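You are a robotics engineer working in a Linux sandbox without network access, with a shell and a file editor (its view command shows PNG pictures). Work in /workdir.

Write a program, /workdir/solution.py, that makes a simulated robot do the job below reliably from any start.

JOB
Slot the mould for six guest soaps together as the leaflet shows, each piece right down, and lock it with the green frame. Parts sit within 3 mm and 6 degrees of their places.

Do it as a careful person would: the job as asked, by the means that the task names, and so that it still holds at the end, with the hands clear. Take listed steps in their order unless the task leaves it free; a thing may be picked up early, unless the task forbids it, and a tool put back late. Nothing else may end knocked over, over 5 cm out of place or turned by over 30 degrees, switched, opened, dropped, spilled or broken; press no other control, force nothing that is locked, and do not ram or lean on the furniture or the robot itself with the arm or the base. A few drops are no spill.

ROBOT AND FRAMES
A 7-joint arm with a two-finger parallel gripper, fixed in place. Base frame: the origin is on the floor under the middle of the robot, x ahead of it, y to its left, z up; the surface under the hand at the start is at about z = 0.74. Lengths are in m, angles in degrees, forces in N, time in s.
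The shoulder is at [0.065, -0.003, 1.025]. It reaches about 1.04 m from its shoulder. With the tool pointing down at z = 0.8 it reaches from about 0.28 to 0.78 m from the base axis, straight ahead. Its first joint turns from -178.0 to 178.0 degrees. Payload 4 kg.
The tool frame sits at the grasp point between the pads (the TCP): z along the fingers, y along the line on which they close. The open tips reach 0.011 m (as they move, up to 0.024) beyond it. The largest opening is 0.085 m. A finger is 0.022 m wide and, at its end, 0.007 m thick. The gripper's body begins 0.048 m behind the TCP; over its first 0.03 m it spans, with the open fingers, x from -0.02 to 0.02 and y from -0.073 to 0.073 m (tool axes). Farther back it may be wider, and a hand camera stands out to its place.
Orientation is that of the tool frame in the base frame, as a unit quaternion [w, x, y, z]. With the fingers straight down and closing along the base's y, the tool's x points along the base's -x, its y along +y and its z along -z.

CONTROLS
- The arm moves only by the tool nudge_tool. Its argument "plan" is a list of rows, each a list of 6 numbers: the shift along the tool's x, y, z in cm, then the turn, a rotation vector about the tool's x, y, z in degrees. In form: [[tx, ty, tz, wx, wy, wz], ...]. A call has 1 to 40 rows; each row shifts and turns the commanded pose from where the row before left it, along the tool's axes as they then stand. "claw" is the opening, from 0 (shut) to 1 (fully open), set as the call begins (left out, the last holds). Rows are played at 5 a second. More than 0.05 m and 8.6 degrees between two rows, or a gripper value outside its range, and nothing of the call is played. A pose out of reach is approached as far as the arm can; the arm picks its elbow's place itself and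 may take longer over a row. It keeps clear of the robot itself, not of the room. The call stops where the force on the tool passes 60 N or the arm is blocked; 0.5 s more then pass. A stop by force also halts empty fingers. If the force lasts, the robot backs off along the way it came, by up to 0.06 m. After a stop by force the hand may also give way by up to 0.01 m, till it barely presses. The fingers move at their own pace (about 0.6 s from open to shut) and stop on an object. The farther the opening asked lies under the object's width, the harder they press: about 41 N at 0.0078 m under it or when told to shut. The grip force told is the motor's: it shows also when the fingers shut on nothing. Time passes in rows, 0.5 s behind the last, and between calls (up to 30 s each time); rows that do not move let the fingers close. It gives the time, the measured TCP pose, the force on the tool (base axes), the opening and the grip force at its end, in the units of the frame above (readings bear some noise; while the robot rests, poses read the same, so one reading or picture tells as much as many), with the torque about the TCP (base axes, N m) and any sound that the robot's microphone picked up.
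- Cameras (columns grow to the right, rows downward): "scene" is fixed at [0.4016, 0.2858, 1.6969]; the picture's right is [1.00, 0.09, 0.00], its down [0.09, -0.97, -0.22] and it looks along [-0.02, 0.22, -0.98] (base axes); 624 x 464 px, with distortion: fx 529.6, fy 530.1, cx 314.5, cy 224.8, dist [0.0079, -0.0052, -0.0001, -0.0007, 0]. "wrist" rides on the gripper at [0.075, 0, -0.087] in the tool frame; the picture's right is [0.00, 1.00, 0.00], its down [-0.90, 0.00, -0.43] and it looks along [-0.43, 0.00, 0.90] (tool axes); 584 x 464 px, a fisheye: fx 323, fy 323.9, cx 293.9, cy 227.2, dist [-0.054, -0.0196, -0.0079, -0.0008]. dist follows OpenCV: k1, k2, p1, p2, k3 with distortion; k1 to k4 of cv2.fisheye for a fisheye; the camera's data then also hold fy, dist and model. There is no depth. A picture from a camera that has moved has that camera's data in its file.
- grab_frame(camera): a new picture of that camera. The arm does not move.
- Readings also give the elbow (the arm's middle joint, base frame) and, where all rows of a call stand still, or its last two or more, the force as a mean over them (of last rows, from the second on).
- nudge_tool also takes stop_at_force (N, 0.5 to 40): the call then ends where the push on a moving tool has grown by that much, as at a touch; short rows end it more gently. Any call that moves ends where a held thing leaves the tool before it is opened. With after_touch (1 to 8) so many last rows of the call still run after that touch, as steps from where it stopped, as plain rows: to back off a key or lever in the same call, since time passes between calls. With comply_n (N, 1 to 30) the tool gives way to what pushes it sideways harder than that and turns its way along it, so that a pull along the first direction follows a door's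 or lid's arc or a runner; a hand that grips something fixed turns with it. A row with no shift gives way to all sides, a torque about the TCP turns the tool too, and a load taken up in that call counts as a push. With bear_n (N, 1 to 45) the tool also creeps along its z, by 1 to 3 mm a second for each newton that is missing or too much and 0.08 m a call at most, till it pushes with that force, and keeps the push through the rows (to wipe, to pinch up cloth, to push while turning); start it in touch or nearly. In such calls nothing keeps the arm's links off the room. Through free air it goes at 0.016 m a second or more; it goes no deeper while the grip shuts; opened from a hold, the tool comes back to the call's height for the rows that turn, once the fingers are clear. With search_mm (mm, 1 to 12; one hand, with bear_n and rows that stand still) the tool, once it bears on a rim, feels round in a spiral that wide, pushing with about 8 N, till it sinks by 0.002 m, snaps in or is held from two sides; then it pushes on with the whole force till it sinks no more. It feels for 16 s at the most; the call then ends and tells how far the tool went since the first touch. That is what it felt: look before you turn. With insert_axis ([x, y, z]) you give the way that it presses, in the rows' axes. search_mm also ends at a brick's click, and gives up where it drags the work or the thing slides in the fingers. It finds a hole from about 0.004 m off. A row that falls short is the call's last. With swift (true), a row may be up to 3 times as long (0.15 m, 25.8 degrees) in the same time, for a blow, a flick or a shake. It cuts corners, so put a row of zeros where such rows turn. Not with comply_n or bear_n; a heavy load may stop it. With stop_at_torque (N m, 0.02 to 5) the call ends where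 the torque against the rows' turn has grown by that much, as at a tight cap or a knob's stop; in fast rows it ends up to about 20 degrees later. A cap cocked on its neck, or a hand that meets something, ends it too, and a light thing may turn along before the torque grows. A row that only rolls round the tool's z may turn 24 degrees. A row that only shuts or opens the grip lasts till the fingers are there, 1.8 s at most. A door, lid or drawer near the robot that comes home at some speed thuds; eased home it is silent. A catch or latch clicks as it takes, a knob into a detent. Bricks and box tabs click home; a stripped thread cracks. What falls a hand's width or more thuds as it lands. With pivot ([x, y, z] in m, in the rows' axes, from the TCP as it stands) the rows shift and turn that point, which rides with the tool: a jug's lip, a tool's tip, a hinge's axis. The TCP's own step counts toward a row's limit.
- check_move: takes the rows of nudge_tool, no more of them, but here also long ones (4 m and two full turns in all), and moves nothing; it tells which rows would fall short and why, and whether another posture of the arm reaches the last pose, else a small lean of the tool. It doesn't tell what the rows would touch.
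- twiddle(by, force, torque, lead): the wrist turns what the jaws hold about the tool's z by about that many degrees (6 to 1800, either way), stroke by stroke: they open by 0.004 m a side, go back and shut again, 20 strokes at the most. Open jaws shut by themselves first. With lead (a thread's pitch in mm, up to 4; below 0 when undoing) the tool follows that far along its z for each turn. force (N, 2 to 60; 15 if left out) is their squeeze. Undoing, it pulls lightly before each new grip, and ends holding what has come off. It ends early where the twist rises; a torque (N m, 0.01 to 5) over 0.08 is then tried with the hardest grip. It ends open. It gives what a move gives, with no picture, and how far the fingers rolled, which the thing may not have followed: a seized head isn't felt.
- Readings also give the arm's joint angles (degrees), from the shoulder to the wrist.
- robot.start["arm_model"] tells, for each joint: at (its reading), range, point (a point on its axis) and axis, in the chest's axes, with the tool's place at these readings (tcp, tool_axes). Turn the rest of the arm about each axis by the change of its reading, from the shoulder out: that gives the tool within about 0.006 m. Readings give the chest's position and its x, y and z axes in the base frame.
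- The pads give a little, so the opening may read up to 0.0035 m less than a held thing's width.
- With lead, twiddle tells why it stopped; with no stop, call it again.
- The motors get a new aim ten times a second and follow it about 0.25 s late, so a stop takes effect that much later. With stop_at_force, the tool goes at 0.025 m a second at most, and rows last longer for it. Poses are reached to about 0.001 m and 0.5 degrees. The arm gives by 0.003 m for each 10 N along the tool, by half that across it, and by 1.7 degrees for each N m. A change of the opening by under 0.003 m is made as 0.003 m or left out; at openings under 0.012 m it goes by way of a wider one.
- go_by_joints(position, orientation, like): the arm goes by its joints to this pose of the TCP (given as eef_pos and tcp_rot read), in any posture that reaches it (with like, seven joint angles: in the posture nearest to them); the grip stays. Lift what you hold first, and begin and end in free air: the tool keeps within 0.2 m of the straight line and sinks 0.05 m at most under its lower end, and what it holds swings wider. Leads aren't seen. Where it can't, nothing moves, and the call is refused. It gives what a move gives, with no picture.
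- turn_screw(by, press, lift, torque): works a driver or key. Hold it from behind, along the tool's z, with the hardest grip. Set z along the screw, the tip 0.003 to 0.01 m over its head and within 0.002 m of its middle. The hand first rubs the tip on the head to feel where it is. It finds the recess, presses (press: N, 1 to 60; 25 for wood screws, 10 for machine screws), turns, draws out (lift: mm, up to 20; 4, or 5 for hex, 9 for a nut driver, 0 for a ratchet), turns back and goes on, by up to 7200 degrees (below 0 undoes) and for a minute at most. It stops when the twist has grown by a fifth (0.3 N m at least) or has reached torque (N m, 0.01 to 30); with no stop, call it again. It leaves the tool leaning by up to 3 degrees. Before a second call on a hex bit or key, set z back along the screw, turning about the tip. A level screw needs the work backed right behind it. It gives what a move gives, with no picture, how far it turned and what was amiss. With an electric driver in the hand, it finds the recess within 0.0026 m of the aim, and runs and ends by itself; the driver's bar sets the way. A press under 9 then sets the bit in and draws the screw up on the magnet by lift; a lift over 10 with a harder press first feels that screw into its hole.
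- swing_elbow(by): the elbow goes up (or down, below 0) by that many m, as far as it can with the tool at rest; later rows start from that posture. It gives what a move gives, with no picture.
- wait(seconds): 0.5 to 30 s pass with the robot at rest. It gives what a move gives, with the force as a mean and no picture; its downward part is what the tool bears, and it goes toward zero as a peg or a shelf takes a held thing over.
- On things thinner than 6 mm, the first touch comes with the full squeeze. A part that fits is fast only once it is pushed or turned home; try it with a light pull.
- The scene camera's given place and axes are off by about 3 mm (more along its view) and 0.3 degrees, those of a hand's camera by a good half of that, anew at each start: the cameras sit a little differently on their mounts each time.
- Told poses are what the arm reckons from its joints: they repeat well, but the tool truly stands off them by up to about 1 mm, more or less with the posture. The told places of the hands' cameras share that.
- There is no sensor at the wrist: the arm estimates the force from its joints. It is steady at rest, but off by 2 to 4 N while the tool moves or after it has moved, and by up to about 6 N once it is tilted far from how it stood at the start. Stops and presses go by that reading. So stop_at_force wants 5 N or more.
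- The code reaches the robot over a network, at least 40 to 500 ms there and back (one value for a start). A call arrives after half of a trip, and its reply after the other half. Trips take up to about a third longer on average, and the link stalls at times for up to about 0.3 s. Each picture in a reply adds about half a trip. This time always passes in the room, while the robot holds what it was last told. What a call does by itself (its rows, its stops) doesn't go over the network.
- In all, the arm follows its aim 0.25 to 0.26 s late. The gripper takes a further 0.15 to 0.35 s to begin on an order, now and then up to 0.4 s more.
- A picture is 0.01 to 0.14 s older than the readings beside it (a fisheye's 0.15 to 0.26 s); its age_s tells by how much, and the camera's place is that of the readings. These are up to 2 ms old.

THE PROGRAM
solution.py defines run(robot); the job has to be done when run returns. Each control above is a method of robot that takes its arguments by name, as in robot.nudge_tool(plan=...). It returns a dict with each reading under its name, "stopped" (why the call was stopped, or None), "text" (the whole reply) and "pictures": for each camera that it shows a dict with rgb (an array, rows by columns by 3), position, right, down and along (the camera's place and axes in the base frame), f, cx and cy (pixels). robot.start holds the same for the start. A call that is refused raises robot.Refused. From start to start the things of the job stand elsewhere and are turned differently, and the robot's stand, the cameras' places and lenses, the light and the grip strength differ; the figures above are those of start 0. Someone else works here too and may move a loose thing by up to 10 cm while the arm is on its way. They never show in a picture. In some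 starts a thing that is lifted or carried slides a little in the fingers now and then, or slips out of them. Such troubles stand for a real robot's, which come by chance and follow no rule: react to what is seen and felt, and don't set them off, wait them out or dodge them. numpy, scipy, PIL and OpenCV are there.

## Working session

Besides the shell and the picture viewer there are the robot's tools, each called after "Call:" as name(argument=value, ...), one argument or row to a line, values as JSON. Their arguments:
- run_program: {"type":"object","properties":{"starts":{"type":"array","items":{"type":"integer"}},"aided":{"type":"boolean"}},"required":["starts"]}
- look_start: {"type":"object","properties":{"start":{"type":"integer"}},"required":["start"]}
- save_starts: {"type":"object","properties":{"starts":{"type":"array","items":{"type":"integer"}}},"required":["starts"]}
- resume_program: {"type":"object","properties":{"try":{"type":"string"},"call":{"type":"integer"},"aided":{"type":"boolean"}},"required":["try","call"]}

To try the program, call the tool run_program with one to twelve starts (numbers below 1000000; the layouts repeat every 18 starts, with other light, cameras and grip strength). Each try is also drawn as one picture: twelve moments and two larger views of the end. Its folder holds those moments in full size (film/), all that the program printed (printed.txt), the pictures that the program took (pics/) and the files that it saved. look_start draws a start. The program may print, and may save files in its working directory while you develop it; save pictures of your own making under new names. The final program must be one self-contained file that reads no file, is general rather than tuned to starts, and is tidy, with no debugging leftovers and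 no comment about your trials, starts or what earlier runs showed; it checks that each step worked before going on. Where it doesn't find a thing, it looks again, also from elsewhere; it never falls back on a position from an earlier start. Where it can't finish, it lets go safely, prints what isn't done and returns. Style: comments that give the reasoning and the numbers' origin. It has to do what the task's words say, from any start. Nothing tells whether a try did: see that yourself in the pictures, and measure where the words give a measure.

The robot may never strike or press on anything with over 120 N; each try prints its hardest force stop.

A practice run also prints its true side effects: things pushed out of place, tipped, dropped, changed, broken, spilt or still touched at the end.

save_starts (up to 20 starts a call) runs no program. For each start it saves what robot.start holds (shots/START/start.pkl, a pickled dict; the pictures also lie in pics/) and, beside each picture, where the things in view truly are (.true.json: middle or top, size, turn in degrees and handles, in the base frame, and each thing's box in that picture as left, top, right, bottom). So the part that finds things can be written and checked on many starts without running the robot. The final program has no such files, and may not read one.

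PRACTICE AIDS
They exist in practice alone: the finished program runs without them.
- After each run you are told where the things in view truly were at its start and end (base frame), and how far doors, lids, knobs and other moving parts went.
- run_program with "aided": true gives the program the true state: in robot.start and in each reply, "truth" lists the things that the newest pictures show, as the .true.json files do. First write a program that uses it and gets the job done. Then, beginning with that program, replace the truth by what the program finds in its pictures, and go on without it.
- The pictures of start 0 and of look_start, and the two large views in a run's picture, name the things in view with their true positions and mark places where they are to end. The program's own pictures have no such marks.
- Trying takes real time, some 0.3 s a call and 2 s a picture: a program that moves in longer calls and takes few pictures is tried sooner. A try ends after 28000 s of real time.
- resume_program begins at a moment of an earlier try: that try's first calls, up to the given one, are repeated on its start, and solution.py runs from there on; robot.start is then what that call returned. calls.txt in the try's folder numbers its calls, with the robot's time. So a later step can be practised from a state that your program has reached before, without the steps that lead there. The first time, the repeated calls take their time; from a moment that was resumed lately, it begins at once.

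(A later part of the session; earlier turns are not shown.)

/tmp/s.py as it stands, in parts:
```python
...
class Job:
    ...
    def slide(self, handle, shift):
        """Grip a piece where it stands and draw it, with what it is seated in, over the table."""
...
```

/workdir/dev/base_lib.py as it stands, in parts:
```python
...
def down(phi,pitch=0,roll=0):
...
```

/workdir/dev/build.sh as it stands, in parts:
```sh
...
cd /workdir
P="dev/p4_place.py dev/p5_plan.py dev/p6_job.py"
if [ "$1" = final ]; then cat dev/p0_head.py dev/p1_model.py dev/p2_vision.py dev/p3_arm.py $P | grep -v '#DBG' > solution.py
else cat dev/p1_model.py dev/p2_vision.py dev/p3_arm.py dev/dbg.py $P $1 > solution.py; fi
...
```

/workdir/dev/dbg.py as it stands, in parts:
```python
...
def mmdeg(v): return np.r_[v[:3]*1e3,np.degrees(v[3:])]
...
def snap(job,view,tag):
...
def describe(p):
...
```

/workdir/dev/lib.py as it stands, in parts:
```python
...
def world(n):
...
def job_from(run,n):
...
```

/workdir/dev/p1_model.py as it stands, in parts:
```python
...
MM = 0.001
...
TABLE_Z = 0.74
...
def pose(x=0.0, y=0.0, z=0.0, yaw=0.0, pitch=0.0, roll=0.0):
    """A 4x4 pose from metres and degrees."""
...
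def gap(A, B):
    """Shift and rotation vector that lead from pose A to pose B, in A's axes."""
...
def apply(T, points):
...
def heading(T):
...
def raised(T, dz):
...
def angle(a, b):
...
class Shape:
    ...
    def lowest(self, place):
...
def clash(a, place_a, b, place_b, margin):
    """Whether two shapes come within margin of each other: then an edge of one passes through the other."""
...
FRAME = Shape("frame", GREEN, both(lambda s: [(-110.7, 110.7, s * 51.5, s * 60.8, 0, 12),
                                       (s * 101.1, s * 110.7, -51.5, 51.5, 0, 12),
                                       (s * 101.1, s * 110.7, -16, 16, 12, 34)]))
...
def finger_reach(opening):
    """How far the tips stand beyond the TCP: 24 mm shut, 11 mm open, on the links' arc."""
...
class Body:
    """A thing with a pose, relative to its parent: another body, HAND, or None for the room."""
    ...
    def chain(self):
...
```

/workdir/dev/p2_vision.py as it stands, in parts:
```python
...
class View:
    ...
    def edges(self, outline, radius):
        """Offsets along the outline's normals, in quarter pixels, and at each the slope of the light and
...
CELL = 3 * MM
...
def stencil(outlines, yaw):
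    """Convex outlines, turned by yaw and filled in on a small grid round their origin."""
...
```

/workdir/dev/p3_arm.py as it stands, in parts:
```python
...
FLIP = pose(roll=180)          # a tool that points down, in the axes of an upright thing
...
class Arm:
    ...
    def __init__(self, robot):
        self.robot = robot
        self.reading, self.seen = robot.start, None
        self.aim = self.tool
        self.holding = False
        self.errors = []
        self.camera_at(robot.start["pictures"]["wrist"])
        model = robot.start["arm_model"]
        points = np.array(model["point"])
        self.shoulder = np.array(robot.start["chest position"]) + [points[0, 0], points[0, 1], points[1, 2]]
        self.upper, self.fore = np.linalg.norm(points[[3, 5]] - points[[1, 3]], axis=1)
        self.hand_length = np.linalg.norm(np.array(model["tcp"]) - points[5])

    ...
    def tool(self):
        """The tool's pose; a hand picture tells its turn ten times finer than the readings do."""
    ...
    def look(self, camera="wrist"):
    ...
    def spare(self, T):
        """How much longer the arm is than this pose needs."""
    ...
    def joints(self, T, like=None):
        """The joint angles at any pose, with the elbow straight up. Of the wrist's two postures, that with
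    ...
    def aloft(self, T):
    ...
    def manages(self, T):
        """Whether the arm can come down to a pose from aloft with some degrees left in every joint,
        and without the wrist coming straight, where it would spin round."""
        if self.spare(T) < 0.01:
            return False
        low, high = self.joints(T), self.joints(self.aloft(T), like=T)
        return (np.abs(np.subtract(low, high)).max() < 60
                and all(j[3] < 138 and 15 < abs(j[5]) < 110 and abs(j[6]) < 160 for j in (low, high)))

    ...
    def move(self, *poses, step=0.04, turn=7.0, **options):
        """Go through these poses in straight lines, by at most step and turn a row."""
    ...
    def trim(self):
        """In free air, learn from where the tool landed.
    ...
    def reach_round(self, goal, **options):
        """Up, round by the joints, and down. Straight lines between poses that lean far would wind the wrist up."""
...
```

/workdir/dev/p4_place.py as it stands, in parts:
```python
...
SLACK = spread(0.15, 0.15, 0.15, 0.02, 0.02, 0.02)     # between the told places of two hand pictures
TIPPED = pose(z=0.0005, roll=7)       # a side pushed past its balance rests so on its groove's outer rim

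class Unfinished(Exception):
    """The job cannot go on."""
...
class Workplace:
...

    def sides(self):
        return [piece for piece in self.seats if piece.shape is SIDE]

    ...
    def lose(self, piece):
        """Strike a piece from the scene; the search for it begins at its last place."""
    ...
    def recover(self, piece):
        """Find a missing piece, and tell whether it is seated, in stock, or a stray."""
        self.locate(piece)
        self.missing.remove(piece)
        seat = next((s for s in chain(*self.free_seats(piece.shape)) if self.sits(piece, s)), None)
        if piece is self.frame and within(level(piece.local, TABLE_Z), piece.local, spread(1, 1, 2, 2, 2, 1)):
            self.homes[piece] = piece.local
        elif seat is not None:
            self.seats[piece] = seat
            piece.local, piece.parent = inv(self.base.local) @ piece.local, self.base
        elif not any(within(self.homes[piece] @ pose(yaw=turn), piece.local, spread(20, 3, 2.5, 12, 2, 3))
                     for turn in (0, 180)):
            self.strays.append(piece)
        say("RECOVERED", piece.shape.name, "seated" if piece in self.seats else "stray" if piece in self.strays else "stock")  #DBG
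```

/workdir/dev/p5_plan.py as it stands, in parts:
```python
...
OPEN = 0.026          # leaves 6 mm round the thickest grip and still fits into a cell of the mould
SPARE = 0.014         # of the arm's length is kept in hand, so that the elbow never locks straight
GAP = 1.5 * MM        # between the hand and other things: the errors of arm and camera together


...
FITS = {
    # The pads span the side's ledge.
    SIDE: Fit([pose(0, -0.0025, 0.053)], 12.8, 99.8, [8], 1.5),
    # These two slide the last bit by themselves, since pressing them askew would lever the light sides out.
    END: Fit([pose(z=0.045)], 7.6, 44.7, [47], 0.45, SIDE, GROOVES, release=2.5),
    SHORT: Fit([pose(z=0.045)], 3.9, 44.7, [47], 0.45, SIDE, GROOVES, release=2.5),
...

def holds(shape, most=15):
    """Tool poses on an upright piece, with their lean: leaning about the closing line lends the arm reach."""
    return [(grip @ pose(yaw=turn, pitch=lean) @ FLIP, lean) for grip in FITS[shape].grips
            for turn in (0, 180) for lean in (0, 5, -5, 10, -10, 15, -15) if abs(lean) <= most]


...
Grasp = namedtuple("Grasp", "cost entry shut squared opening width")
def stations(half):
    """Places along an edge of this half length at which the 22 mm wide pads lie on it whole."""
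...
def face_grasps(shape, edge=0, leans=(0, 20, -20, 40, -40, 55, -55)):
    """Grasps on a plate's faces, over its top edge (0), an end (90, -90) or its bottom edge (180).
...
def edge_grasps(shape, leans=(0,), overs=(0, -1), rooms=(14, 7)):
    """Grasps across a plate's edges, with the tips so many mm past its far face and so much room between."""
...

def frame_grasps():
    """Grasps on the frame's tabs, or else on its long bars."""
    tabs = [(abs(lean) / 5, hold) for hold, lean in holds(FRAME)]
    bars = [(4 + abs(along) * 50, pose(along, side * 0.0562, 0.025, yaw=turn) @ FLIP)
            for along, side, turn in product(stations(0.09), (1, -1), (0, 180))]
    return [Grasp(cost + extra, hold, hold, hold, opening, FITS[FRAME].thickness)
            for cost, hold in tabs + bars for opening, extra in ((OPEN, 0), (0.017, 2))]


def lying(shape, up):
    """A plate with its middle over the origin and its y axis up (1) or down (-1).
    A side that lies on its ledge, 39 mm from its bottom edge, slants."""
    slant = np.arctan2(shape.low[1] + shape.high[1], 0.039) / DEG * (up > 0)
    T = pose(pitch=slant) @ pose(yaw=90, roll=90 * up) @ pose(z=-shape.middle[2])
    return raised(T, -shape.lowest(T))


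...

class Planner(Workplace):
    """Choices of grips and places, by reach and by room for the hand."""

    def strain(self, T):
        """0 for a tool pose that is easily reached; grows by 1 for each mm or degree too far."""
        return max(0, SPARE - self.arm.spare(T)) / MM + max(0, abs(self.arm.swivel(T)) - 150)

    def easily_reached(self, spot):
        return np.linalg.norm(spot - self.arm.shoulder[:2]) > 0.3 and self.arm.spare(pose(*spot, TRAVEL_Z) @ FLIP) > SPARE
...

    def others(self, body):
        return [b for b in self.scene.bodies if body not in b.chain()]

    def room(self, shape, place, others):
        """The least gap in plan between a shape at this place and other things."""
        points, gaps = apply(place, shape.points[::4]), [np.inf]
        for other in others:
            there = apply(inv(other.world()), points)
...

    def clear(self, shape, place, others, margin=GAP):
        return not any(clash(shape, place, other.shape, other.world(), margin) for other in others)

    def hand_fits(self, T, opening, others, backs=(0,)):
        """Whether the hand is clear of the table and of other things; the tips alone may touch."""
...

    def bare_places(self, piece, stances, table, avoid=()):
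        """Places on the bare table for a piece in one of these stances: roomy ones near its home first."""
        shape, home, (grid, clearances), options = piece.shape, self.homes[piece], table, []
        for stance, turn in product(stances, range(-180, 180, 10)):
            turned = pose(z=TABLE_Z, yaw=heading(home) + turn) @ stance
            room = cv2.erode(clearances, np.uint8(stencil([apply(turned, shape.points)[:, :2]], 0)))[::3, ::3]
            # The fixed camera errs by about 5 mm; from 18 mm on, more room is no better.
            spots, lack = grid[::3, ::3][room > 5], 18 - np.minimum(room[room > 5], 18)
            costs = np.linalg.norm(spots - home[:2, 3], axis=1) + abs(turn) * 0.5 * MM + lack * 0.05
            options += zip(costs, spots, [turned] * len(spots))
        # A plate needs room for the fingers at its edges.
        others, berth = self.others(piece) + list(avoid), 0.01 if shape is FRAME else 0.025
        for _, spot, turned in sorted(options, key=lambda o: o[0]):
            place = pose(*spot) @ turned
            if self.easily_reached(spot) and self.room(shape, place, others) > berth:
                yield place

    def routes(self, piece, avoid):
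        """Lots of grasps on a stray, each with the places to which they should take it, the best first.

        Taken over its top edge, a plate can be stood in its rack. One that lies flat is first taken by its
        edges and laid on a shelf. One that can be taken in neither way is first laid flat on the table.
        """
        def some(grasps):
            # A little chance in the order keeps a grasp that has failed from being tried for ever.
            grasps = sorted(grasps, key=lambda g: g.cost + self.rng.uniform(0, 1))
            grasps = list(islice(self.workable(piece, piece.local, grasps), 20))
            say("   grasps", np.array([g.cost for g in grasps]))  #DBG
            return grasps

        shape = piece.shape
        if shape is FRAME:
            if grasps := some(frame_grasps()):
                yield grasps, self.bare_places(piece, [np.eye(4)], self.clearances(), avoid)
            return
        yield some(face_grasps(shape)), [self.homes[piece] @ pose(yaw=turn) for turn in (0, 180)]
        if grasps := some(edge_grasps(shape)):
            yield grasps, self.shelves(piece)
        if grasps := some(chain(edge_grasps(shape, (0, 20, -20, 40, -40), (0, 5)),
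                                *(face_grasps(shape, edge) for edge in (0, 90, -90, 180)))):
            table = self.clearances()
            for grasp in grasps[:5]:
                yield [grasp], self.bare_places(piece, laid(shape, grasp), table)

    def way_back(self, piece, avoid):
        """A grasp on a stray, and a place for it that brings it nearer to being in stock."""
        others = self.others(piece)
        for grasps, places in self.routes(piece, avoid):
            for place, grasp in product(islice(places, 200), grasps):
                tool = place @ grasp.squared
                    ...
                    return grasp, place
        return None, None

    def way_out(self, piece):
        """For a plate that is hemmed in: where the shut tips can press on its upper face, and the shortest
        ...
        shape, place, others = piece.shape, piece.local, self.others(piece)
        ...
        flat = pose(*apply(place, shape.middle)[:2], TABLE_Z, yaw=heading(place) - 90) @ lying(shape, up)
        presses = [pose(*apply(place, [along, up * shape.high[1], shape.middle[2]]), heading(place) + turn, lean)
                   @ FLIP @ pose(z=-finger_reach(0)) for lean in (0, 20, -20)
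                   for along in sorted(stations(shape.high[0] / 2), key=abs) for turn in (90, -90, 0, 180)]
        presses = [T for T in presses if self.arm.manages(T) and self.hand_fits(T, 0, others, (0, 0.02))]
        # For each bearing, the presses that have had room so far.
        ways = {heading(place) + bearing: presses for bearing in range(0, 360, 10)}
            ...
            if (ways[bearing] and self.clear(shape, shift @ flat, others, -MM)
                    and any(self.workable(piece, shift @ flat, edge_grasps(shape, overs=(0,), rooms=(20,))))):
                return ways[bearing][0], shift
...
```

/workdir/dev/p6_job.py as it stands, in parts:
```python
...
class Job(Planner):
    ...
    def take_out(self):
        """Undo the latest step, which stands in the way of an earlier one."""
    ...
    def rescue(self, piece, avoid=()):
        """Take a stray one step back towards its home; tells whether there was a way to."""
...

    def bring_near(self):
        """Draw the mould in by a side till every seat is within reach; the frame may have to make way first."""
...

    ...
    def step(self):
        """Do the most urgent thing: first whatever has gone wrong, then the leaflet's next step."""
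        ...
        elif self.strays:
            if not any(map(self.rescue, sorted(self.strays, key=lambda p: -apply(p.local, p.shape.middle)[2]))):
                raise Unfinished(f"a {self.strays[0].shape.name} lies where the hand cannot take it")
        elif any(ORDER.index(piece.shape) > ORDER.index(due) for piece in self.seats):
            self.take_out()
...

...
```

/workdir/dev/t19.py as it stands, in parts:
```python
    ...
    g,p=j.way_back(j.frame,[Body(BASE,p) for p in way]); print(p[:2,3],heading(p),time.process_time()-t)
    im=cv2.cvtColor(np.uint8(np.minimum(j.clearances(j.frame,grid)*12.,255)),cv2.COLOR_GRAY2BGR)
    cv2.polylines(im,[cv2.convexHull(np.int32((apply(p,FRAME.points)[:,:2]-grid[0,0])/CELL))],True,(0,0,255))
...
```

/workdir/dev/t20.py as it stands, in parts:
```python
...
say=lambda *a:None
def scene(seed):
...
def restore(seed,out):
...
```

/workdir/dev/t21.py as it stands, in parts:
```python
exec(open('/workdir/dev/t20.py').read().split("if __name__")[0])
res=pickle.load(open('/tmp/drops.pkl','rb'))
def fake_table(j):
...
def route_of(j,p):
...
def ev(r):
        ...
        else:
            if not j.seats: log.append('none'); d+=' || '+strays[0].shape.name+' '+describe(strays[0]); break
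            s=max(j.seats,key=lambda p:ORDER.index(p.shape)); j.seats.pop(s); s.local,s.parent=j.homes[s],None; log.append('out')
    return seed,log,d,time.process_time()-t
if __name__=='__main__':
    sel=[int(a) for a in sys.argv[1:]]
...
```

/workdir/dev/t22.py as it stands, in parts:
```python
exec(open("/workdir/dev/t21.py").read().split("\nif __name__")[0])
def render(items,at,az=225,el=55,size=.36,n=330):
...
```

View /workdir/pics/a.png

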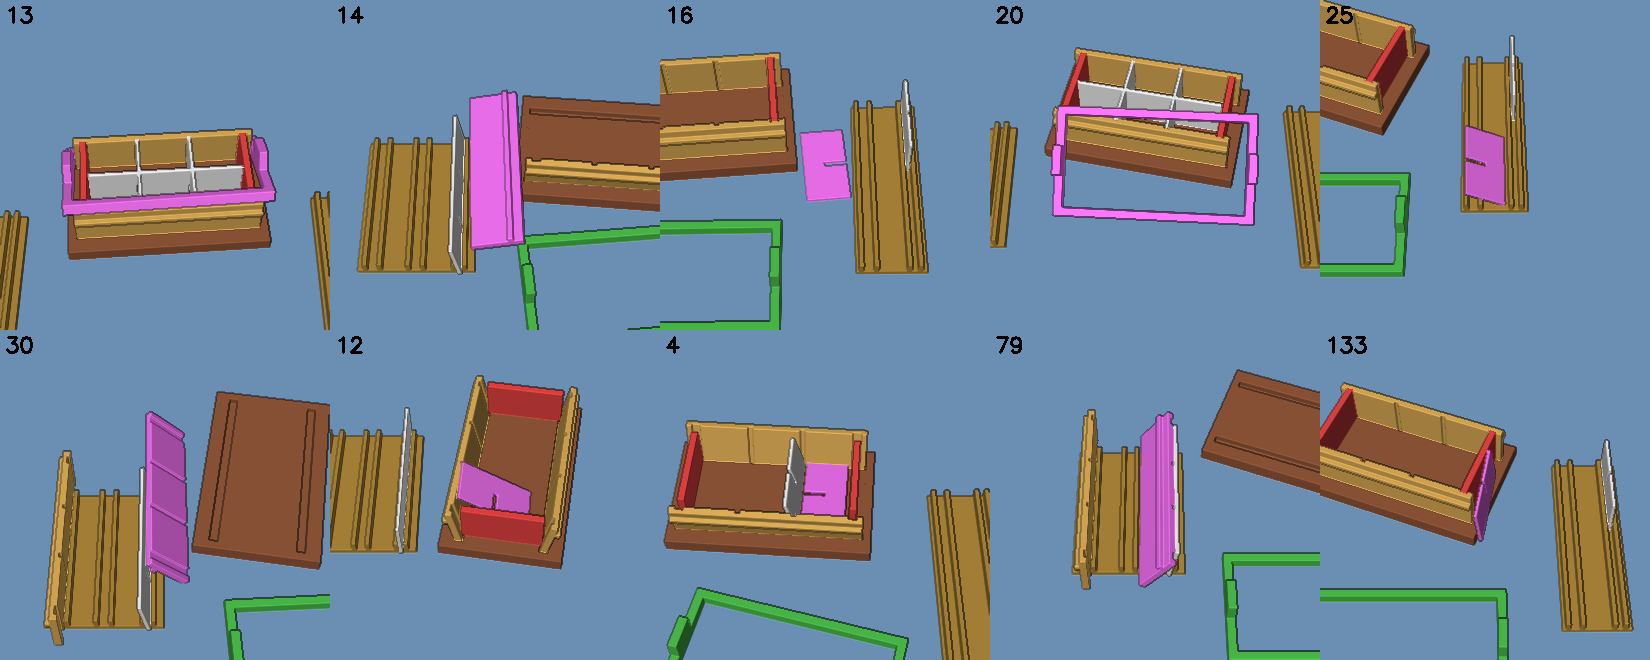

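```bash
cd /workdir; cat > dev/t23.py <<'EOF'
exec(open("/workdir/dev/t21.py").read().split("\nif __name__")[0])
from collections import Counter
def why(j,p,grasps,place=None):
    place=p.local if place is None else place; c=Counter(); others=j.others(p)
    for g in grasps:
        e=place@g.entry
        if e[2,2]>=-.42: c['level']+=1
        elif not j.hand_fits(e,g.opening,[]): c['table']+=1
        elif not j.arm.manages(e):
            lo=j.arm.joints(e); hi=j.arm.joints(j.arm.aloft(e),like=e)
            c['spare' if j.arm.spare(e)<.01 else 'j7' if max(abs(lo[6]),abs(hi[6]))>=160 else 'j6hi' if max(abs(lo[5]),abs(hi[5]))>=110 else 'j6lo' if min(abs(lo[5]),abs(hi[5]))<=15 else 'j4' if max(lo[3],hi[3])>=138 else 'jump']+=1
        else:
            b=[o.shape.name+('*' if o.local is place else '') for o in others+[Body(p.shape,place)] if not j.hand_fits(e,g.opening,[o],(0,.012,.03))]
            c[b[0] if b else 'ok' if j.hand_fits(place@g.shut,g.width,others) else 'shut']+=1
    return dict(c)
if __name__=='__main__':
  for seed in map(int,sys.argv[1:]):
    j,p,k,strays=restore(seed,res[seed][1]); sh=p.shape; print(seed,describe(p),'r %.2f'%np.linalg.norm(p.local[:2,3]-j.arm.shoulder[:2]))
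    if sh is FRAME: print('  ',why(j,p,frame_grasps()))
    else:
        for n,g in (('face',face_grasps(sh)),('edge',edge_grasps(sh)),('edge+',edge_grasps(sh,(0,20,-20,40,-40),(0,5))),('ends',face_grasps(sh,90)+face_grasps(sh,-90)),('head',face_grasps(sh,180))): print('  ',n,why(j,p,g))
EOF
python3 dev/t23.py 13 20 14 16 25 30
```

```text
13 at [0.448, 0.479, 0.797] low 16.0 x^ 0.00 y^ 0.42 z^ 0.91 r 0.61
   {'spare': 84, 'j7': 8, 'j6hi': 52}
20 at [0.336, 0.353, 0.788] low -0.0 x^ -0.00 y^ 0.56 z^ 0.83 r 0.46
   {'j7': 28, 'j6lo': 16, 'jump': 54, 'j4': 2, 'table': 44}
14 at [0.444, 0.521, 0.758] low 4.7 x^ 0.02 y^ -0.98 z^ 0.18 r 0.65
   face {'level': 2574, 'table': 580, 'j7': 10, 'base': 36, 'spare': 34, 'j6hi': 8, 'side': 15, 'frame': 19}
   edge {'level': 104, 'spare': 16, 'long divider': 4, 'j7': 44, 'rack of the long parts': 40}
   edge+ {'level': 520, 'spare': 78, 'table': 242, 'base': 22, 'j7': 69, 'long divider': 4, 'rack of the long parts': 64, 'jump': 32, 'j6hi': 9}
   ends {'level': 1332, 'table': 180}
   head {'level': 3276}
16 at [0.623, 0.251, 0.742] low -0.0 x^ -0.00 y^ -1.00 z^ 0.00 r 0.61
   face {'level': 1050, 'table': 210}
   edge {'level': 40, 'base': 32, 'rack of the short parts': 8}
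   edge+ {'level': 200, 'base': 16, 'table': 180, 'rack of the short parts': 4}
   ends {'level': 1260, 'table': 252}
   head {'level': 1050, 'table': 210}
25 at [0.605, 0.152, 0.759] low 6.0 x^ -0.00 y^ 0.89 z^ 0.46 r 0.58
   face {'table': 140, 'rack of the short parts': 203, 'level': 660, 'j7': 105, 'jump': 21, 'j6lo': 41, 'j6hi': 34, 'spare': 52, 'j4': 4}
   edge {'j6hi': 16, 'level': 40, 'rack of the short parts': 24}
   edge+ {'j6hi': 8, 'table': 180, 'level': 200, 'rack of the short parts': 12}
   ends {'level': 1296, 'table': 168, 'j7': 8, 'rack of the short parts': 8, 'j4': 4, 'j6lo': 8, 'spare': 16, 'j6hi': 4}
   head {'level': 1260}
30 at [0.485, 0.52, 0.761] low -0.0 x^ -0.00 y^ 0.70 z^ 0.72 r 0.67
   face {'spare': 1008, 'level': 1170, 'j7': 228, 'table': 52, 'side': 98, 'side*': 42, 'rack of the long parts': 359, 'long divider': 208, 'j6lo': 68, 'jump': 4, 'j6hi': 39}
   edge {'table': 104, 'level': 104}
   edge+ {'table': 520, 'level': 520}
   ends {'level': 1188, 'table': 226, 'rack of the long parts': 33, 'j6lo': 8, 'j7': 8, 'spare': 49}
   head {'level': 3276}
```

```bash
cd /workdir; python3 - <<'EOF'
import pickle
print(pickle.load(open('shots/0/start.pkl','rb'))['arm_model']['range'])
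s=open('dev/p5_plan.py').read()
s=s.replace('''def holds(shape, most=15):
    """Tool poses on an upright piece, with their lean: leaning about the closing line lends the arm reach."""
    return [(grip @ pose(yaw=turn, pitch=lean) @ FLIP, lean) for grip in FITS[shape].grips
            for turn in (0, 180) for lean in (0, 5, -5, 10, -10, 15, -15) if abs(lean) <= most]''','''def holds(shape, most=15):
    """Tool poses on an upright piece, with their lean: leaning about the closing line lends the arm reach."""
    return [(grip @ pose(yaw=turn, pitch=lean) @ FLIP, lean) for grip in FITS[shape].grips
            for turn in (0, 180) for lean in sorted(range(-most, most + 1, 5), key=abs)]''')
s=s.replace("for hold, lean in holds(FRAME)]","for hold, lean in holds(FRAME, most=35)]")
s=s.replace("edge_grasps(shape, (0, 20, -20, 40, -40), (0, 5))","edge_grasps(shape, (0, 20, -20, 40, -40), (5, 0, -4))")
s=s.replace("edge_grasps(shape, overs=(0,), rooms=(20,))","edge_grasps(shape, (0, 20, -20), (0, -4), (16,))")
s=s.replace('''        presses = [T for T in presses if self.arm''','''        # On a slope the tips touch with their uphill corner.
        presses = [raised(T, -((apply(T, TIPS) - T[:3, 3] - T[:3, 2] * finger_reach(0)) @ place[:3, 1] / place[2, 1]).min())
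                   for T in presses]
        presses = [T for T in presses if self.arm''')
s=s.replace('''class Planner''','''TIPS = np.array(list(product((-0.011, 0.011), (-0.007, 0.007), [finger_reach(0)])))


class Planner''')
open('dev/p5_plan.py','w').write(s)
s=open('dev/p3_arm.py').read()
s=s.replace("15 < abs(j[5]) < 110 and abs(j[6]) < 160","12 < abs(j[5]) < 114 and abs(j[6]) < 166")
open('dev/p3_arm.py','w').write(s)
s=open('dev/t21.py').read()
s=s.replace('''            if not j.seats: log''','''            s=strays[0]
            if j.frame not in strays and 'park' not in log and j.room(s.shape,s.local,[j.frame])<.08:
                log.append('park'); j.frame.local=j.homes[j.frame]=pose(-.3,.5,.74); continue
            if not j.seats or j.room(s.shape,s.local,[j.base])>.03: log''')
open('dev/t21.py','w').write(s)
EOF
export OMP_NUM_THREADS=1 OPENBLAS_NUM_THREADS=1; time python3 dev/t21.py | cut -c1-200
```

```text
[[-175.0, 175.0], [-126.0, 126.0], [-175.0, 175.0], [2.0, 145.0], [-175.0, 175.0], [-117.0, 117.0], [-175.0, 175.0]]
Still running in the background as job /tmp/bash_jobs.1000/1d3f01554c3b (pid 5548).
```

```bash
J=/tmp/bash_jobs.1000/1d3f01554c3b; ls $J; cat $J/rc 2>/dev/null; cat $J/stdout | cut -c1-200; cat $J/stderr; ps aux | grep t21 | head
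```

```text
pid
rc
stderr
stdout
waiter
0
[[-175.0, 175.0], [-126.0, 126.0], [-175.0, 175.0], [2.0, 145.0], [-175.0, 175.0], [-117.0, 117.0], [-175.0, 175.0]]
Counter({'rack': 225, 'shelf': 61, 'frame': 39, 'table': 39, 'out': 33, 'slide': 29, 'stock': 20, 'park': 16, 'seated': 9, 'none': 6}) max time 42.4
Counter({'ok': 270, 'out': 12, 'none': 6})
4 short divider k5 u0.61 n4 at [0.504, 0.322, 0.763] low 16.0 x^ 0.11 y^ 0.99 z^ 0.00 rack rack rack out shelf 19s
13 frame k7 u1.00 n1 at [0.448, 0.479, 0.797] low 16.0 x^ 0.00 y^ 0.42 z^ 0.91 out out out out frame 41s
15 frame k7 u0.98 n1 at [0.591, 0.423, 0.797] low 16.0 x^ -0.00 y^ -0.42 z^ 0.91 out out out out frame 35s
25 short divider k4 u0.00 n1 at [0.605, 0.152, 0.759] low 6.0 x^ -0.00 y^ 0.89 z^ 0.46 || short divider at [0.605, 0.152, 0.759] low 6.0 x^ -0.00 y^ 0.89 z^ 0.46 park none 4s
30 side k0 u0.51 n2 at [0.485, 0.52, 0.761] low -0.0 x^ -0.00 y^ 0.70 z^ 0.72 || side at [0.485, 0.52, 0.761] low -0.0 x^ -0.00 y^ 0.70 z^ 0.72 stock park none 12s
41 short divider k5 u0.92 n3 at [0.486, 0.439, 0.763] low 16.0 x^ -0.12 y^ 0.99 z^ 0.00 rack rack out shelf 20s
79 side k0 u0.09 n2 at [0.378, 0.459, 0.772] low 6.0 x^ 0.00 y^ -0.57 z^ 0.82 || side at [0.378, 0.459, 0.772] low 6.0 x^ 0.00 y^ -0.57 z^ 0.82 stock park none 22s
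133 short divider k4 u0.61 n1 at [0.598, 0.294, 0.78] low 16.0 x^ -0.00 y^ 0.12 z^ 0.99 park out rack 9s
138 short divider k5 u0.94 n2 at [0.571, 0.43, 0.783] low 16.0 x^ 0.56 y^ -0.83 z^ -0.00 rack out out out shelf 21s
142 side k0 u0.13 n2 at [0.375, 0.454, 0.772] low 6.0 x^ -0.00 y^ -0.55 z^ 0.83 || side at [0.375, 0.454, 0.772] low 6.0 x^ -0.00 y^ -0.55 z^ 0.83 stock park none 24s
153 short divider k5 u0.65 n1 at [0.557, 0.335, 0.784] low 16.0 x^ -0.60 y^ -0.80 z^ -0.00 park out out table 14s
154 end k2 u0.79 n1 at [0.528, 0.491, 0.76] low 16.0 x^ 0.00 y^ 1.00 z^ 0.00 park out slide 7s
177 short divider k5 u0.38 n1 at [0.659, 0.334, 0.763] low -0.0 x^ -0.00 y^ 0.37 z^ 0.93 park out out rack 9s
189 end k3 u0.17 n1 at [0.592, 0.294, 0.763] low -0.0 x^ -0.00 y^ 0.45 z^ 0.89 park out rack 8s
213 side k1 u0.85 n1 at [0.635, 0.463, 0.762] low -0.0 x^ 0.08 y^ -0.95 z^ -0.28 || side at [0.635, 0.463, 0.762] low -0.0 x^ 0.08 y^ -0.95 z^ -0.28 out none 7s
243 frame k7 u1.00 n1 at [0.532, 0.391, 0.797] low 16.0 x^ -0.00 y^ -0.42 z^ 0.91 out out out out frame 40s
276 short divider k5 u0.07 n1 at [0.634, 0.226, 0.755] low -0.0 x^ 0.00 y^ 0.83 z^ -0.56 park out out slide 4s
282 long divider k6 u0.21 n1 at [0.457, 0.447, 0.756] low -0.0 x^ 0.00 y^ -0.82 z^ 0.58 || long divider at [0.457, 0.447, 0.756] low -0.0 x^ 0.00 y^ -0.82 z^ 0.58 out out out out out out none 32s

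real	25m25.364s
user	47m43.234s
sys	0m2.004s
agent     5782  0.0  0.0   4320  2652 ?        S    19:10   0:00 grep t21
```

```bash
cd /workdir; export OMP_NUM_THREADS=1 OPENBLAS_NUM_THREADS=1; python3 dev/t23.py 13 15 243 282 25 79; python3 dev/t22.py 13 15 243 282 213
```

```text
13 at [0.448, 0.479, 0.797] low 16.0 x^ 0.00 y^ 0.42 z^ 0.91 r 0.61
   {'spare': 116, 'j7': 24, 'j6hi': 48, 'end': 20}
15 at [0.591, 0.423, 0.797] low 16.0 x^ -0.00 y^ -0.42 z^ 0.91 r 0.67
   {'spare': 180, 'end': 20, 'j7': 8}
243 at [0.532, 0.391, 0.797] low 16.0 x^ -0.00 y^ -0.42 z^ 0.91 r 0.61
   {'spare': 116, 'j6hi': 48, 'end': 30, 'j7': 14}
282 at [0.457, 0.447, 0.756] low -0.0 x^ 0.00 y^ -0.82 z^ 0.58 r 0.60
   face {'table': 334, 'base': 593, 'j7': 171, 'level': 1188, 'spare': 314, 'j6lo': 74, 'j6hi': 44, 'jump': 50, 'j4': 4}
   edge {'level': 88, 'table': 88}
   edge+ {'level': 440, 'table': 440}
   ends {'level': 1260, 'table': 212, 'j7': 4, 'base': 2, 'j4': 4, 'j6lo': 4, 'jump': 6, 'spare': 20}
   head {'level': 2772}
25 at [0.605, 0.152, 0.759] low 6.0 x^ -0.00 y^ 0.89 z^ 0.46 r 0.58
   face {'table': 140, 'rack of the short parts': 227, 'level': 660, 'j7': 88, 'jump': 21, 'j6lo': 41, 'j6hi': 27, 'spare': 52, 'j4': 4}
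   edge {'rack of the short parts': 40, 'level': 40}
   edge+ {'rack of the short parts': 20, 'table': 180, 'level': 200}
   ends {'level': 1296, 'table': 168, 'rack of the short parts': 10, 'j7': 6, 'j4': 4, 'j6lo': 8, 'spare': 16, 'j6hi': 4}
   head {'level': 1260}
79 at [0.378, 0.459, 0.772] low 6.0 x^ 0.00 y^ -0.57 z^ 0.82 r 0.56
   face {'j7': 436, 'rack of the long parts': 171, 'long divider': 914, 'side*': 74, 'base': 24, 'level': 624, 'spare': 586, 'jump': 82, 'j6lo': 101, 'j6hi': 146, 'frame': 15, 'j4': 103}
   edge {'level': 104, 'table': 104}
   edge+ {'level': 520, 'table': 520}
   ends {'level': 1152, 'table': 154, 'j7': 17, 'j4': 60, 'j6lo': 9, 'rack of the long parts': 7, 'jump': 10, 'spare': 103}
   head {'level': 3276}
```

View /workdir/pics/a.png

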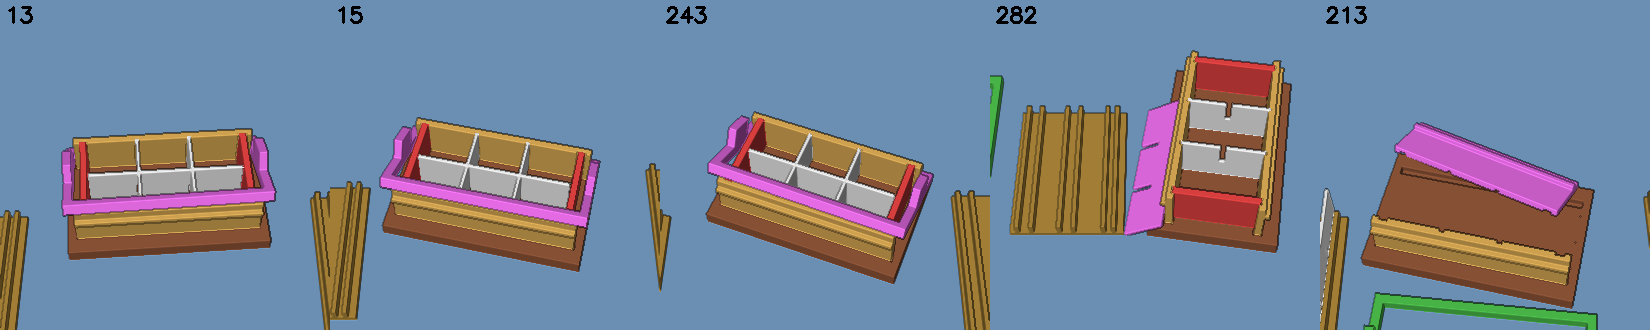

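```bash
cd /workdir; python3 - <<'EOF'
s=open('dev/p5_plan.py').read()
a=s.index('def frame_grasps'); b=s.index('def lying')
s=s[:a]+'''def tab_grasps():
    """Grasps on the frame's tabs. Shallow ones keep the inner finger off a mould over which it hangs askew."""
    return [Grasp(abs(lean) / 5 + 500 * back + cost, *[hold @ pose(z=-back)] * 3, opening, FITS[FRAME].thickness)
            for hold, lean in holds(FRAME, most=35) for back in (0, 0.006, 0.011)
            for opening, cost in ((OPEN, 0), (0.017, 2))]


'''+s[b:]
s=s.replace("frame_grasps()","tab_grasps()")
s=s.replace('''TIPS = np.array(list(product((-0.011, 0.011), (-0.007, 0.007), [finger_reach(0)])))


class Planner''','class Planner')
a=s.index("        presses = [pose(*apply(place, [along"); b=s.index("        # For each bearing")
s=s[:a]+'''        presses = []
        for lean, along, turn in product((0, 20, -20), sorted(stations(shape.high[0] / 2), key=abs), (90, -90, 0, 180)):
            T = pose(*apply(place, [along, up * shape.high[1], shape.middle[2]]), heading(place) + turn, lean) @ FLIP
            # On a slope, the shut tips (22 by 14 mm) touch with a corner.
            T = raised(T, np.abs(place[:3, 1] @ T[:3, :2] / place[2, 1]) @ [0.011, 0.007]) @ pose(z=-finger_reach(0))
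            if self.arm.manages(T) and self.hand_fits(T, 0, others, (0, 0.02)):
                presses.append(T)
'''+s[b:]
open('dev/p5_plan.py','w').write(s)

s=open('dev/p4_place.py').read()
s=s.replace('''                     for turn in (0, 180)):
            self.strays.append(piece)
''','''                     for turn in (0, 180)):
            self.strays.append(piece)
            # The fit may have sunk it a little into what it lies on, which would leave no room for the tips.
            lifts = [raised(piece.local, lift * MM) for lift in np.arange(0, 3, 0.25)]
            lifts = [place for place in lifts if piece.shape.lowest(place) > TABLE_Z] or lifts[-1:]
            piece.local = next((place for place in lifts if self.clear(piece.shape, place, self.others(piece), -0.4 * MM)),
                               lifts[0])
''')
s=s.replace('''    def sides(self):''','''    def others(self, body):
        return [b for b in self.scene.bodies if body not in b.chain()]

    def clear(self, shape, place, others, margin=GAP):
        return not any(clash(shape, place, other.shape, other.world(), margin) for other in others)

    def sides(self):''')
s=s.replace('''TIPPED = pose(''','''GAP = 1.5 * MM        # between the hand and other things: the errors of arm and camera together
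TIPPED = pose(''')
open('dev/p4_place.py','w').write(s)
s=open('dev/p5_plan.py').read()
s=s.replace('''GAP = 1.5 * MM        # between the hand and other things: the errors of arm and camera together
''','')
s=s.replace('''    def others(self, body):
        return [b for b in self.scene.bodies if body not in b.chain()]

''','')
s=s.replace('''    def clear(self, shape, place, others, margin=GAP):
        return not any(clash(shape, place, other.shape, other.world(), margin) for other in others)

''','')
s=s.replace('''            for place, grasp in product(islice(places, 200), grasps):''','''            for place, grasp in product(islice(places, 100), grasps):''')
open('dev/p5_plan.py','w').write(s)

s=open('dev/p6_job.py').read()
s=s.replace('''    def bring_near(self):''','''    def slide(self, piece):
        """Press on a stray that is hemmed in and slide it out; tells whether there was a way to."""
        press, shift = self.way_out(piece)
        if press is None:
            return False
        say("SLIDE", piece.shape.name, shift[:2, 3] * 1e3, "tilt %.0f" % angle(press[:3, 2], [0, 0, -1]), "clock", self.arm.reading["clock"])  #DBG
        if self.arm.reach_round(raised(press, 0.03), claw=0):
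            self.arm.move(raised(press, -MM), step=0.003, stop_at_force=6)
            say("   at press", mmdeg(gap(press, self.arm.tool)), self.arm.reading["wrist_force"])  #DBG
            snap(self, self.arm.look(), "press")  #DBG
            if self.arm.tool[2, 3] < press[2, 3] + 6 * MM:
                # The force reading errs by up to 4 N in motion, so 8 N are sure to keep the tips down.
                self.arm.move(shift @ self.arm.aim, step=0.004, bear_n=8)
                say("   slid", (self.arm.tool - press)[:3, 3] * 1e3, self.arm.reading["wrist_force"])  #DBG
                piece.local, self.arm.aim = shift @ piece.local, self.arm.tool
                snap(self, self.arm.look(), "slid")  #DBG
            self.arm.move(raised(self.arm.aim, 0.04), step=0.01)
            self.arm.trim()
        self.lose(piece)
        return True

    def clear_up(self):
        """Get at a stray, the uppermost first; if need be, by moving the frame or undoing a step."""
        strays = sorted(self.strays, key=lambda p: -apply(p.local, p.shape.middle)[2])
        if any(map(self.rescue, strays)) or any(map(self.slide, strays)):
            return
        stray = strays[0]
        to_frame, to_base = (self.room(stray.shape, stray.local, [b]) for b in (self.frame, self.base))
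        if (0 < to_frame < 0.08 and self.frame not in strays
                and self.rescue(self.frame, avoid=[Body(FRAME, self.frame.local)])):
            return
        if to_base > 0.03 or not self.seats:
            raise Unfinished(f"a {stray.shape.name} lies where the hand cannot take it")
        self.take_out()
        self.lose(stray)

    def bring_near(self):''')
s=s.replace('''            if not any(map(self.rescue, sorted(self.strays, key=lambda p: -apply(p.local, p.shape.middle)[2]))):
                raise Unfinished(f"a {self.strays[0].shape.name} lies where the hand cannot take it")
''','''            self.clear_up()
''')
open('dev/p6_job.py','w').write(s)
EOF
sed -i 's/frame_grasps/tab_grasps/' dev/t23.py
export OMP_NUM_THREADS=1 OPENBLAS_NUM_THREADS=1; python3 - <<'EOF' > /tmp/sel
import pickle
R=pickle.load(open('/tmp/routes.pkl','rb')); print(*[r[0] for r in R if r[2].startswith('frame')][:24],16,17,21,26)
EOF
timeout 550 python3 dev/t21.py $(cat /tmp/sel) | cut -c1-150
```

```text
Counter({'frame': 23, 'out': 10, 'slide': 2, 'table': 2, 'stock': 1}) max time 42.4
Counter({'ok': 26, 'out': 2})
7 frame k7 u1.00 n1 at [0.583, 0.404, 0.815] low 51.7 x^ 0.00 y^ -0.10 z^ 0.99 frame 39s
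13 frame k7 u1.00 n1 at [0.448, 0.479, 0.797] low 16.0 x^ 0.00 y^ 0.42 z^ 0.91 out out out out frame 38s
15 frame k7 u0.98 n1 at [0.591, 0.423, 0.797] low 16.0 x^ -0.00 y^ -0.42 z^ 0.91 frame 33s
16 short divider k4 u0.52 n1 at [0.623, 0.251, 0.742] low -0.0 x^ -0.00 y^ -1.00 z^ 0.00 slide 5s
17 short divider k5 u0.19 n1 at [0.71, 0.282, 0.742] low -0.0 x^ 0.00 y^ 1.00 z^ 0.00 table 9s
18 frame k7 u0.86 n1 at [0.483, 0.5, 0.797] low 16.0 x^ -0.00 y^ 0.42 z^ 0.91 frame 33s
20 frame k7 u0.55 n1 at [0.336, 0.353, 0.788] low -0.0 x^ -0.00 y^ 0.56 z^ 0.83 frame 37s
21 end k2 u0.73 n1 at [0.557, 0.305, 0.752] low -0.0 x^ -0.00 y^ -0.93 z^ -0.36 table 11s
26 long divider k6 u0.28 n1 at [0.375, 0.5, 0.742] low -0.0 x^ -0.00 y^ -1.00 z^ -0.00 slide 7s
29 frame k7 u0.61 n1 at [0.519, 0.357, 0.788] low -0.0 x^ 0.00 y^ -0.56 z^ 0.83 frame 34s
32 frame k7 u0.69 n1 at [0.508, 0.4, 0.788] low -0.0 x^ 0.00 y^ 0.56 z^ 0.83 frame 36s
33 frame k7 u0.68 n1 at [0.524, 0.372, 0.788] low -0.0 x^ -0.00 y^ 0.56 z^ 0.83 frame 37s
39 frame k7 u0.65 n1 at [0.542, 0.339, 0.788] low -0.0 x^ 0.00 y^ 0.56 z^ 0.83 frame 42s
45 frame k7 u0.63 n1 at [0.457, 0.348, 0.788] low -0.0 x^ -0.00 y^ 0.56 z^ 0.83 frame 38s
52 frame k7 u0.69 n1 at [0.519, 0.344, 0.788] low -0.0 x^ -0.00 y^ 0.56 z^ 0.83 frame 38s
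55 frame k7 u1.00 n1 at [0.533, 0.47, 0.815] low 52.3 x^ 0.05 y^ -0.00 z^ 1.00 frame 35s
66 frame k7 u0.83 n1 at [0.482, 0.456, 0.791] low 6.0 x^ -0.00 y^ 0.51 z^ 0.86 out out out out out out frame 3s
71 frame k7 u0.63 n1 at [0.548, 0.338, 0.788] low -0.0 x^ 0.00 y^ 0.56 z^ 0.83 frame 31s
72 frame k7 u0.01 n1 at [0.396, 0.402, 0.765] low -0.0 x^ -0.02 y^ 0.10 z^ 0.99 frame 32s
80 frame k7 u0.02 n1 at [0.336, 0.347, 0.765] low -0.0 x^ 0.01 y^ 0.12 z^ 0.99 frame 39s
86 frame k7 u0.21 n1 at [0.474, 0.356, 0.788] low -0.0 x^ 0.00 y^ 0.56 z^ 0.83 frame 36s
93 frame k7 u0.65 n1 at [0.546, 0.336, 0.788] low -0.0 x^ 0.00 y^ 0.56 z^ 0.83 frame 38s
99 frame k7 u0.68 n1 at [0.462, 0.35, 0.788] low -0.0 x^ 0.00 y^ 0.56 z^ 0.83 frame 39s
124 frame k7 u0.94 n1 at [0.551, 0.383, 0.815] low 51.4 x^ -0.00 y^ 0.10 z^ 0.99 frame 41s
136 frame k7 u0.08 n1 at [0.39, 0.435, 0.782] low -0.0 x^ -0.00 y^ 0.44 z^ 0.90 frame 32s
143 frame k7 u1.00 n1 at [0.602, 0.391, 0.815] low 52.0 x^ 0.00 y^ -0.10 z^ 1.00 frame 32s
146 frame k7 u0.45 n1 at [0.329, 0.341, 0.788] low -0.0 x^ 0.00 y^ 0.56 z^ 0.83 frame 34s
156 frame k7 u0.01 n1 at [0.312, 0.615, 0.757] low -0.0 x^ 0.00 y^ -0.00 z^ 1.00 stock 0s
```

```bash
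cd /workdir; python3 - <<'EOF'
s=open('dev/p5_plan.py').read()
a=s.index("            for place, grasp in product(islice(places, 100), grasps):"); b=s.index("        return None, None",a)
s=s[:a]+'''            for place in islice(places, 100):
                for grasp in grasps:
                    tool = place @ grasp.squared
                    if self.arm.manages(tool) and self.hand_fits(tool, grasp.opening, others, (0, 0.02)):
                        return grasp, place
'''+s[b:]
open('dev/p5_plan.py','w').write(s)
EOF
export OMP_NUM_THREADS=1 OPENBLAS_NUM_THREADS=1; python3 dev/t23.py 13 66 243; timeout 300 python3 dev/t21.py 7 15 20 39 17 21| cut -c1-150; sed -n '/def tab_grasps/,/^def lying/p' dev/p5_plan.py
```

```text
13 at [0.448, 0.479, 0.797] low 16.0 x^ 0.00 y^ 0.42 z^ 0.91 r 0.61
   {'spare': 216, 'j7': 72, 'j6hi': 12, 'end': 58, 'shut': 2}
66 at [0.482, 0.456, 0.791] low 6.0 x^ -0.00 y^ 0.51 z^ 0.86 r 0.62
   {'side': 168, 'level': 24, 'spare': 168}
243 at [0.532, 0.391, 0.797] low 16.0 x^ -0.00 y^ -0.42 z^ 0.91 r 0.61
   {'spare': 216, 'j6hi': 12, 'end': 87, 'shut': 3, 'j7': 42}
Counter({'frame': 4, 'table': 2}) max time 33.0
Counter({'ok': 6})
7 frame k7 u1.00 n1 at [0.583, 0.404, 0.815] low 51.7 x^ 0.00 y^ -0.10 z^ 0.99 frame 1s
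15 frame k7 u0.98 n1 at [0.591, 0.423, 0.797] low 16.0 x^ -0.00 y^ -0.42 z^ 0.91 frame 33s
17 short divider k5 u0.19 n1 at [0.71, 0.282, 0.742] low -0.0 x^ 0.00 y^ 1.00 z^ 0.00 table 5s
20 frame k7 u0.55 n1 at [0.336, 0.353, 0.788] low -0.0 x^ -0.00 y^ 0.56 z^ 0.83 frame 33s
21 end k2 u0.73 n1 at [0.557, 0.305, 0.752] low -0.0 x^ -0.00 y^ -0.93 z^ -0.36 table 8s
39 frame k7 u0.65 n1 at [0.542, 0.339, 0.788] low -0.0 x^ 0.00 y^ 0.56 z^ 0.83 frame 31s
def tab_grasps():
    """Grasps on the frame's tabs. Shallow ones keep the inner finger off a mould over which it hangs askew."""
    return [Grasp(abs(lean) / 5 + 500 * back + cost, *[hold @ pose(z=-back)] * 3, opening, FITS[FRAME].thickness)
            for hold, lean in holds(FRAME, most=35) for back in (0, 0.006, 0.011)
            for opening, cost in ((OPEN, 0), (0.017, 2))]


def lying(shape, up):
```

```bash
cd /workdir; python3 - <<'EOF'
s=open('dev/p5_plan.py').read()
a=s.index('def tab_grasps'); b=s.index('def lying')
s=s[:a]+'''def frame_grasps():
    """Grasps on the frame's tabs, and for where it hangs askew over the mould, on its long bars."""
    width = FITS[FRAME].thickness
    grasps = [Grasp(abs(lean) / 5 + 500 * back, *[hold @ pose(z=-back)] * 3, OPEN, width)
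              for hold, lean in holds(FRAME, most=35) for back in (0, 0.006, 0.011)]
    for along, side, skew, turn in product((0, 0.05, -0.05), (1, -1), (0, 20, -20), (0, 180)):
        line, tool = pose(along, side * 0.0562, 0.006), pose(z=0.021, yaw=turn) @ FLIP
        grasps.append(Grasp(10 + abs(along) * 50 + abs(skew) / 10, *[line @ pose(roll=skew) @ tool] * 2, line @ tool, OPEN, width))
    return grasps


'''+s[b:]
s=s.replace("tab_grasps()","frame_grasps()")
a=s.index('    def bare_places'); b=s.index('    def routes')
s=s[:a]+'''    def bare_places(self, piece, stances, table, avoid=()):
        """Places on the bare table for a piece in one of these stances: roomy ones near its home first."""
        shape, home, grid, clearances, options = piece.shape, self.homes[piece], table[0], table[1].copy(), []
        # A plate needs room for the fingers at its edges.
        berth = 0.01 if shape is FRAME else 0.025
        for other in self.others(piece) + list(avoid):
            corners = apply(other.world(), np.array(list(product(*zip(other.shape.low - berth, other.shape.high + berth)))))
            cv2.fillConvexPoly(clearances, cv2.convexHull(np.int32(np.rint((corners[:, :2] - grid[0, 0]) / CELL))), 0)
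        for stance, turn in product(stances, range(-180, 180, 10)):
            turned = pose(z=TABLE_Z, yaw=heading(home) + turn) @ stance
            room = cv2.erode(clearances, np.uint8(stencil([apply(turned, shape.points)[:, :2]], 0)))[::2, ::2]
            # The fixed camera errs by about 5 mm; from 18 mm on, more room is no better.
            spots, lack = grid[::2, ::2][room > 5], 18 - np.minimum(room[room > 5], 18)
            costs = np.linalg.norm(spots - home[:2, 3], axis=1) + abs(turn) * 0.5 * MM + lack * 0.05
            options += zip(costs, spots, [turned] * len(spots))
        return (pose(*spot) @ turned for _, spot, turned in sorted(options, key=lambda o: o[0]) if self.easily_reached(spot))

'''+s[b:]
open('dev/p5_plan.py','w').write(s)
s=open('dev/p6_job.py').read()
s=s.replace('''        if (0 < to_frame < 0.08 and self.frame not in strays
                and self.rescue(self.frame, avoid=[Body(FRAME, self.frame.local)])):
            return
        if to_base > 0.03 or not self.seats:''','''        loose = self.frame not in strays and self.frame not in self.seats
        if loose and 0 < to_frame < 0.08 and self.rescue(self.frame, avoid=[Body(FRAME, self.frame.local)]):
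            return
        if to_base > 0.03 or not self.seats or self.frame in strays:''')
open('dev/p6_job.py','w').write(s)
s=open('dev/t19.py').read()
s=s.replace("j.clearances(j.frame,grid)","j.clearances()[1]")
open('dev/t19.py','w').write(s)
EOF
sed -i 's/tab_grasps/frame_grasps/' dev/t23.py
export OMP_NUM_THREADS=1 OPENBLAS_NUM_THREADS=1; timeout 300 python3 dev/t21.py 7 13 15 20 39 66 243 17 21| cut -c1-150; python3 dev/t19.py
cat > dev/t24.py <<'EOF'
exec(open("/workdir/dev/t21.py").read().split("\nif __name__")[0])
for run,n in (('020_start2',13),('020_start2',20),('020_start6',27),('020_start6',34),('020_start6',41)):
    j,v=job_from(run,n); p=j.scene.bodies[-1]; j.clearances=fake_table(j)
    lifts = [raised(p.local, lift * MM) for lift in np.arange(0, 3, 0.25)]
    lifts = [place for place in lifts if p.shape.lowest(place) > TABLE_Z] or lifts[-1:]
    p.local = next((place for place in lifts if j.clear(p.shape, place, j.others(p), -0.4 * MM)), lifts[0])
    print(run,p.shape.name,describe(p),route_of(j,p))
EOF
python3 dev/t24.py
```

```text
Counter({'frame': 7, 'table': 2}) max time 1.9
Counter({'ok': 9})
7 frame k7 u1.00 n1 at [0.583, 0.404, 0.815] low 51.7 x^ 0.00 y^ -0.10 z^ 0.99 frame 1s
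13 frame k7 u1.00 n1 at [0.448, 0.479, 0.797] low 16.0 x^ 0.00 y^ 0.42 z^ 0.91 frame 1s
15 frame k7 u0.98 n1 at [0.591, 0.423, 0.797] low 16.0 x^ -0.00 y^ -0.42 z^ 0.91 frame 1s
17 short divider k5 u0.19 n1 at [0.71, 0.282, 0.742] low -0.0 x^ 0.00 y^ 1.00 z^ 0.00 table 2s
20 frame k7 u0.55 n1 at [0.336, 0.353, 0.788] low -0.0 x^ -0.00 y^ 0.56 z^ 0.83 frame 1s
21 end k2 u0.73 n1 at [0.557, 0.305, 0.752] low -0.0 x^ -0.00 y^ -0.93 z^ -0.36 table 2s
39 frame k7 u0.65 n1 at [0.542, 0.339, 0.788] low -0.0 x^ 0.00 y^ 0.56 z^ 0.83 frame 1s
66 frame k7 u0.83 n1 at [0.482, 0.456, 0.791] low 6.0 x^ -0.00 y^ 0.51 z^ 0.86 frame 1s
243 frame k7 u1.00 n1 at [0.532, 0.391, 0.797] low 16.0 x^ -0.00 y^ -0.42 z^ 0.91 frame 1s
   grasps [0. 0. 0. 1. 1. 1. 1. 1. 1. 2. 2. 2. 2. 2. 2. 3. 3. 3. 3. 3.]
[0.24 0.55] 47.39312702996122 1.3158748400000002
   grasps [0. 0. 1. 1. 1. 1. 1. 1. 2. 2. 2. 2. 2. 2. 3. 3. 3. 3. 4. 4.]
[0.32 0.34] 142.42455411405967 1.0374000819999996
020_start2 end at [0.455, 0.295, 0.746] low 0.2 x^ -0.00 y^ 1.00 z^ 0.08 slide
020_start2 short divider at [0.447, 0.368, 0.759] low 15.8 x^ 0.01 y^ 1.00 z^ -0.03 shelf
020_start6 short divider at [0.697, 0.315, 0.743] low 0.1 x^ -0.01 y^ 1.00 z^ 0.01 slide
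020_start6 end at [0.736, 0.366, 0.747] low 0.1 x^ -0.00 y^ -0.99 z^ 0.13 None
020_start6 side at [0.398, 0.406, 0.756] low 0.2 x^ -0.00 y^ -0.93 z^ -0.36 None
```

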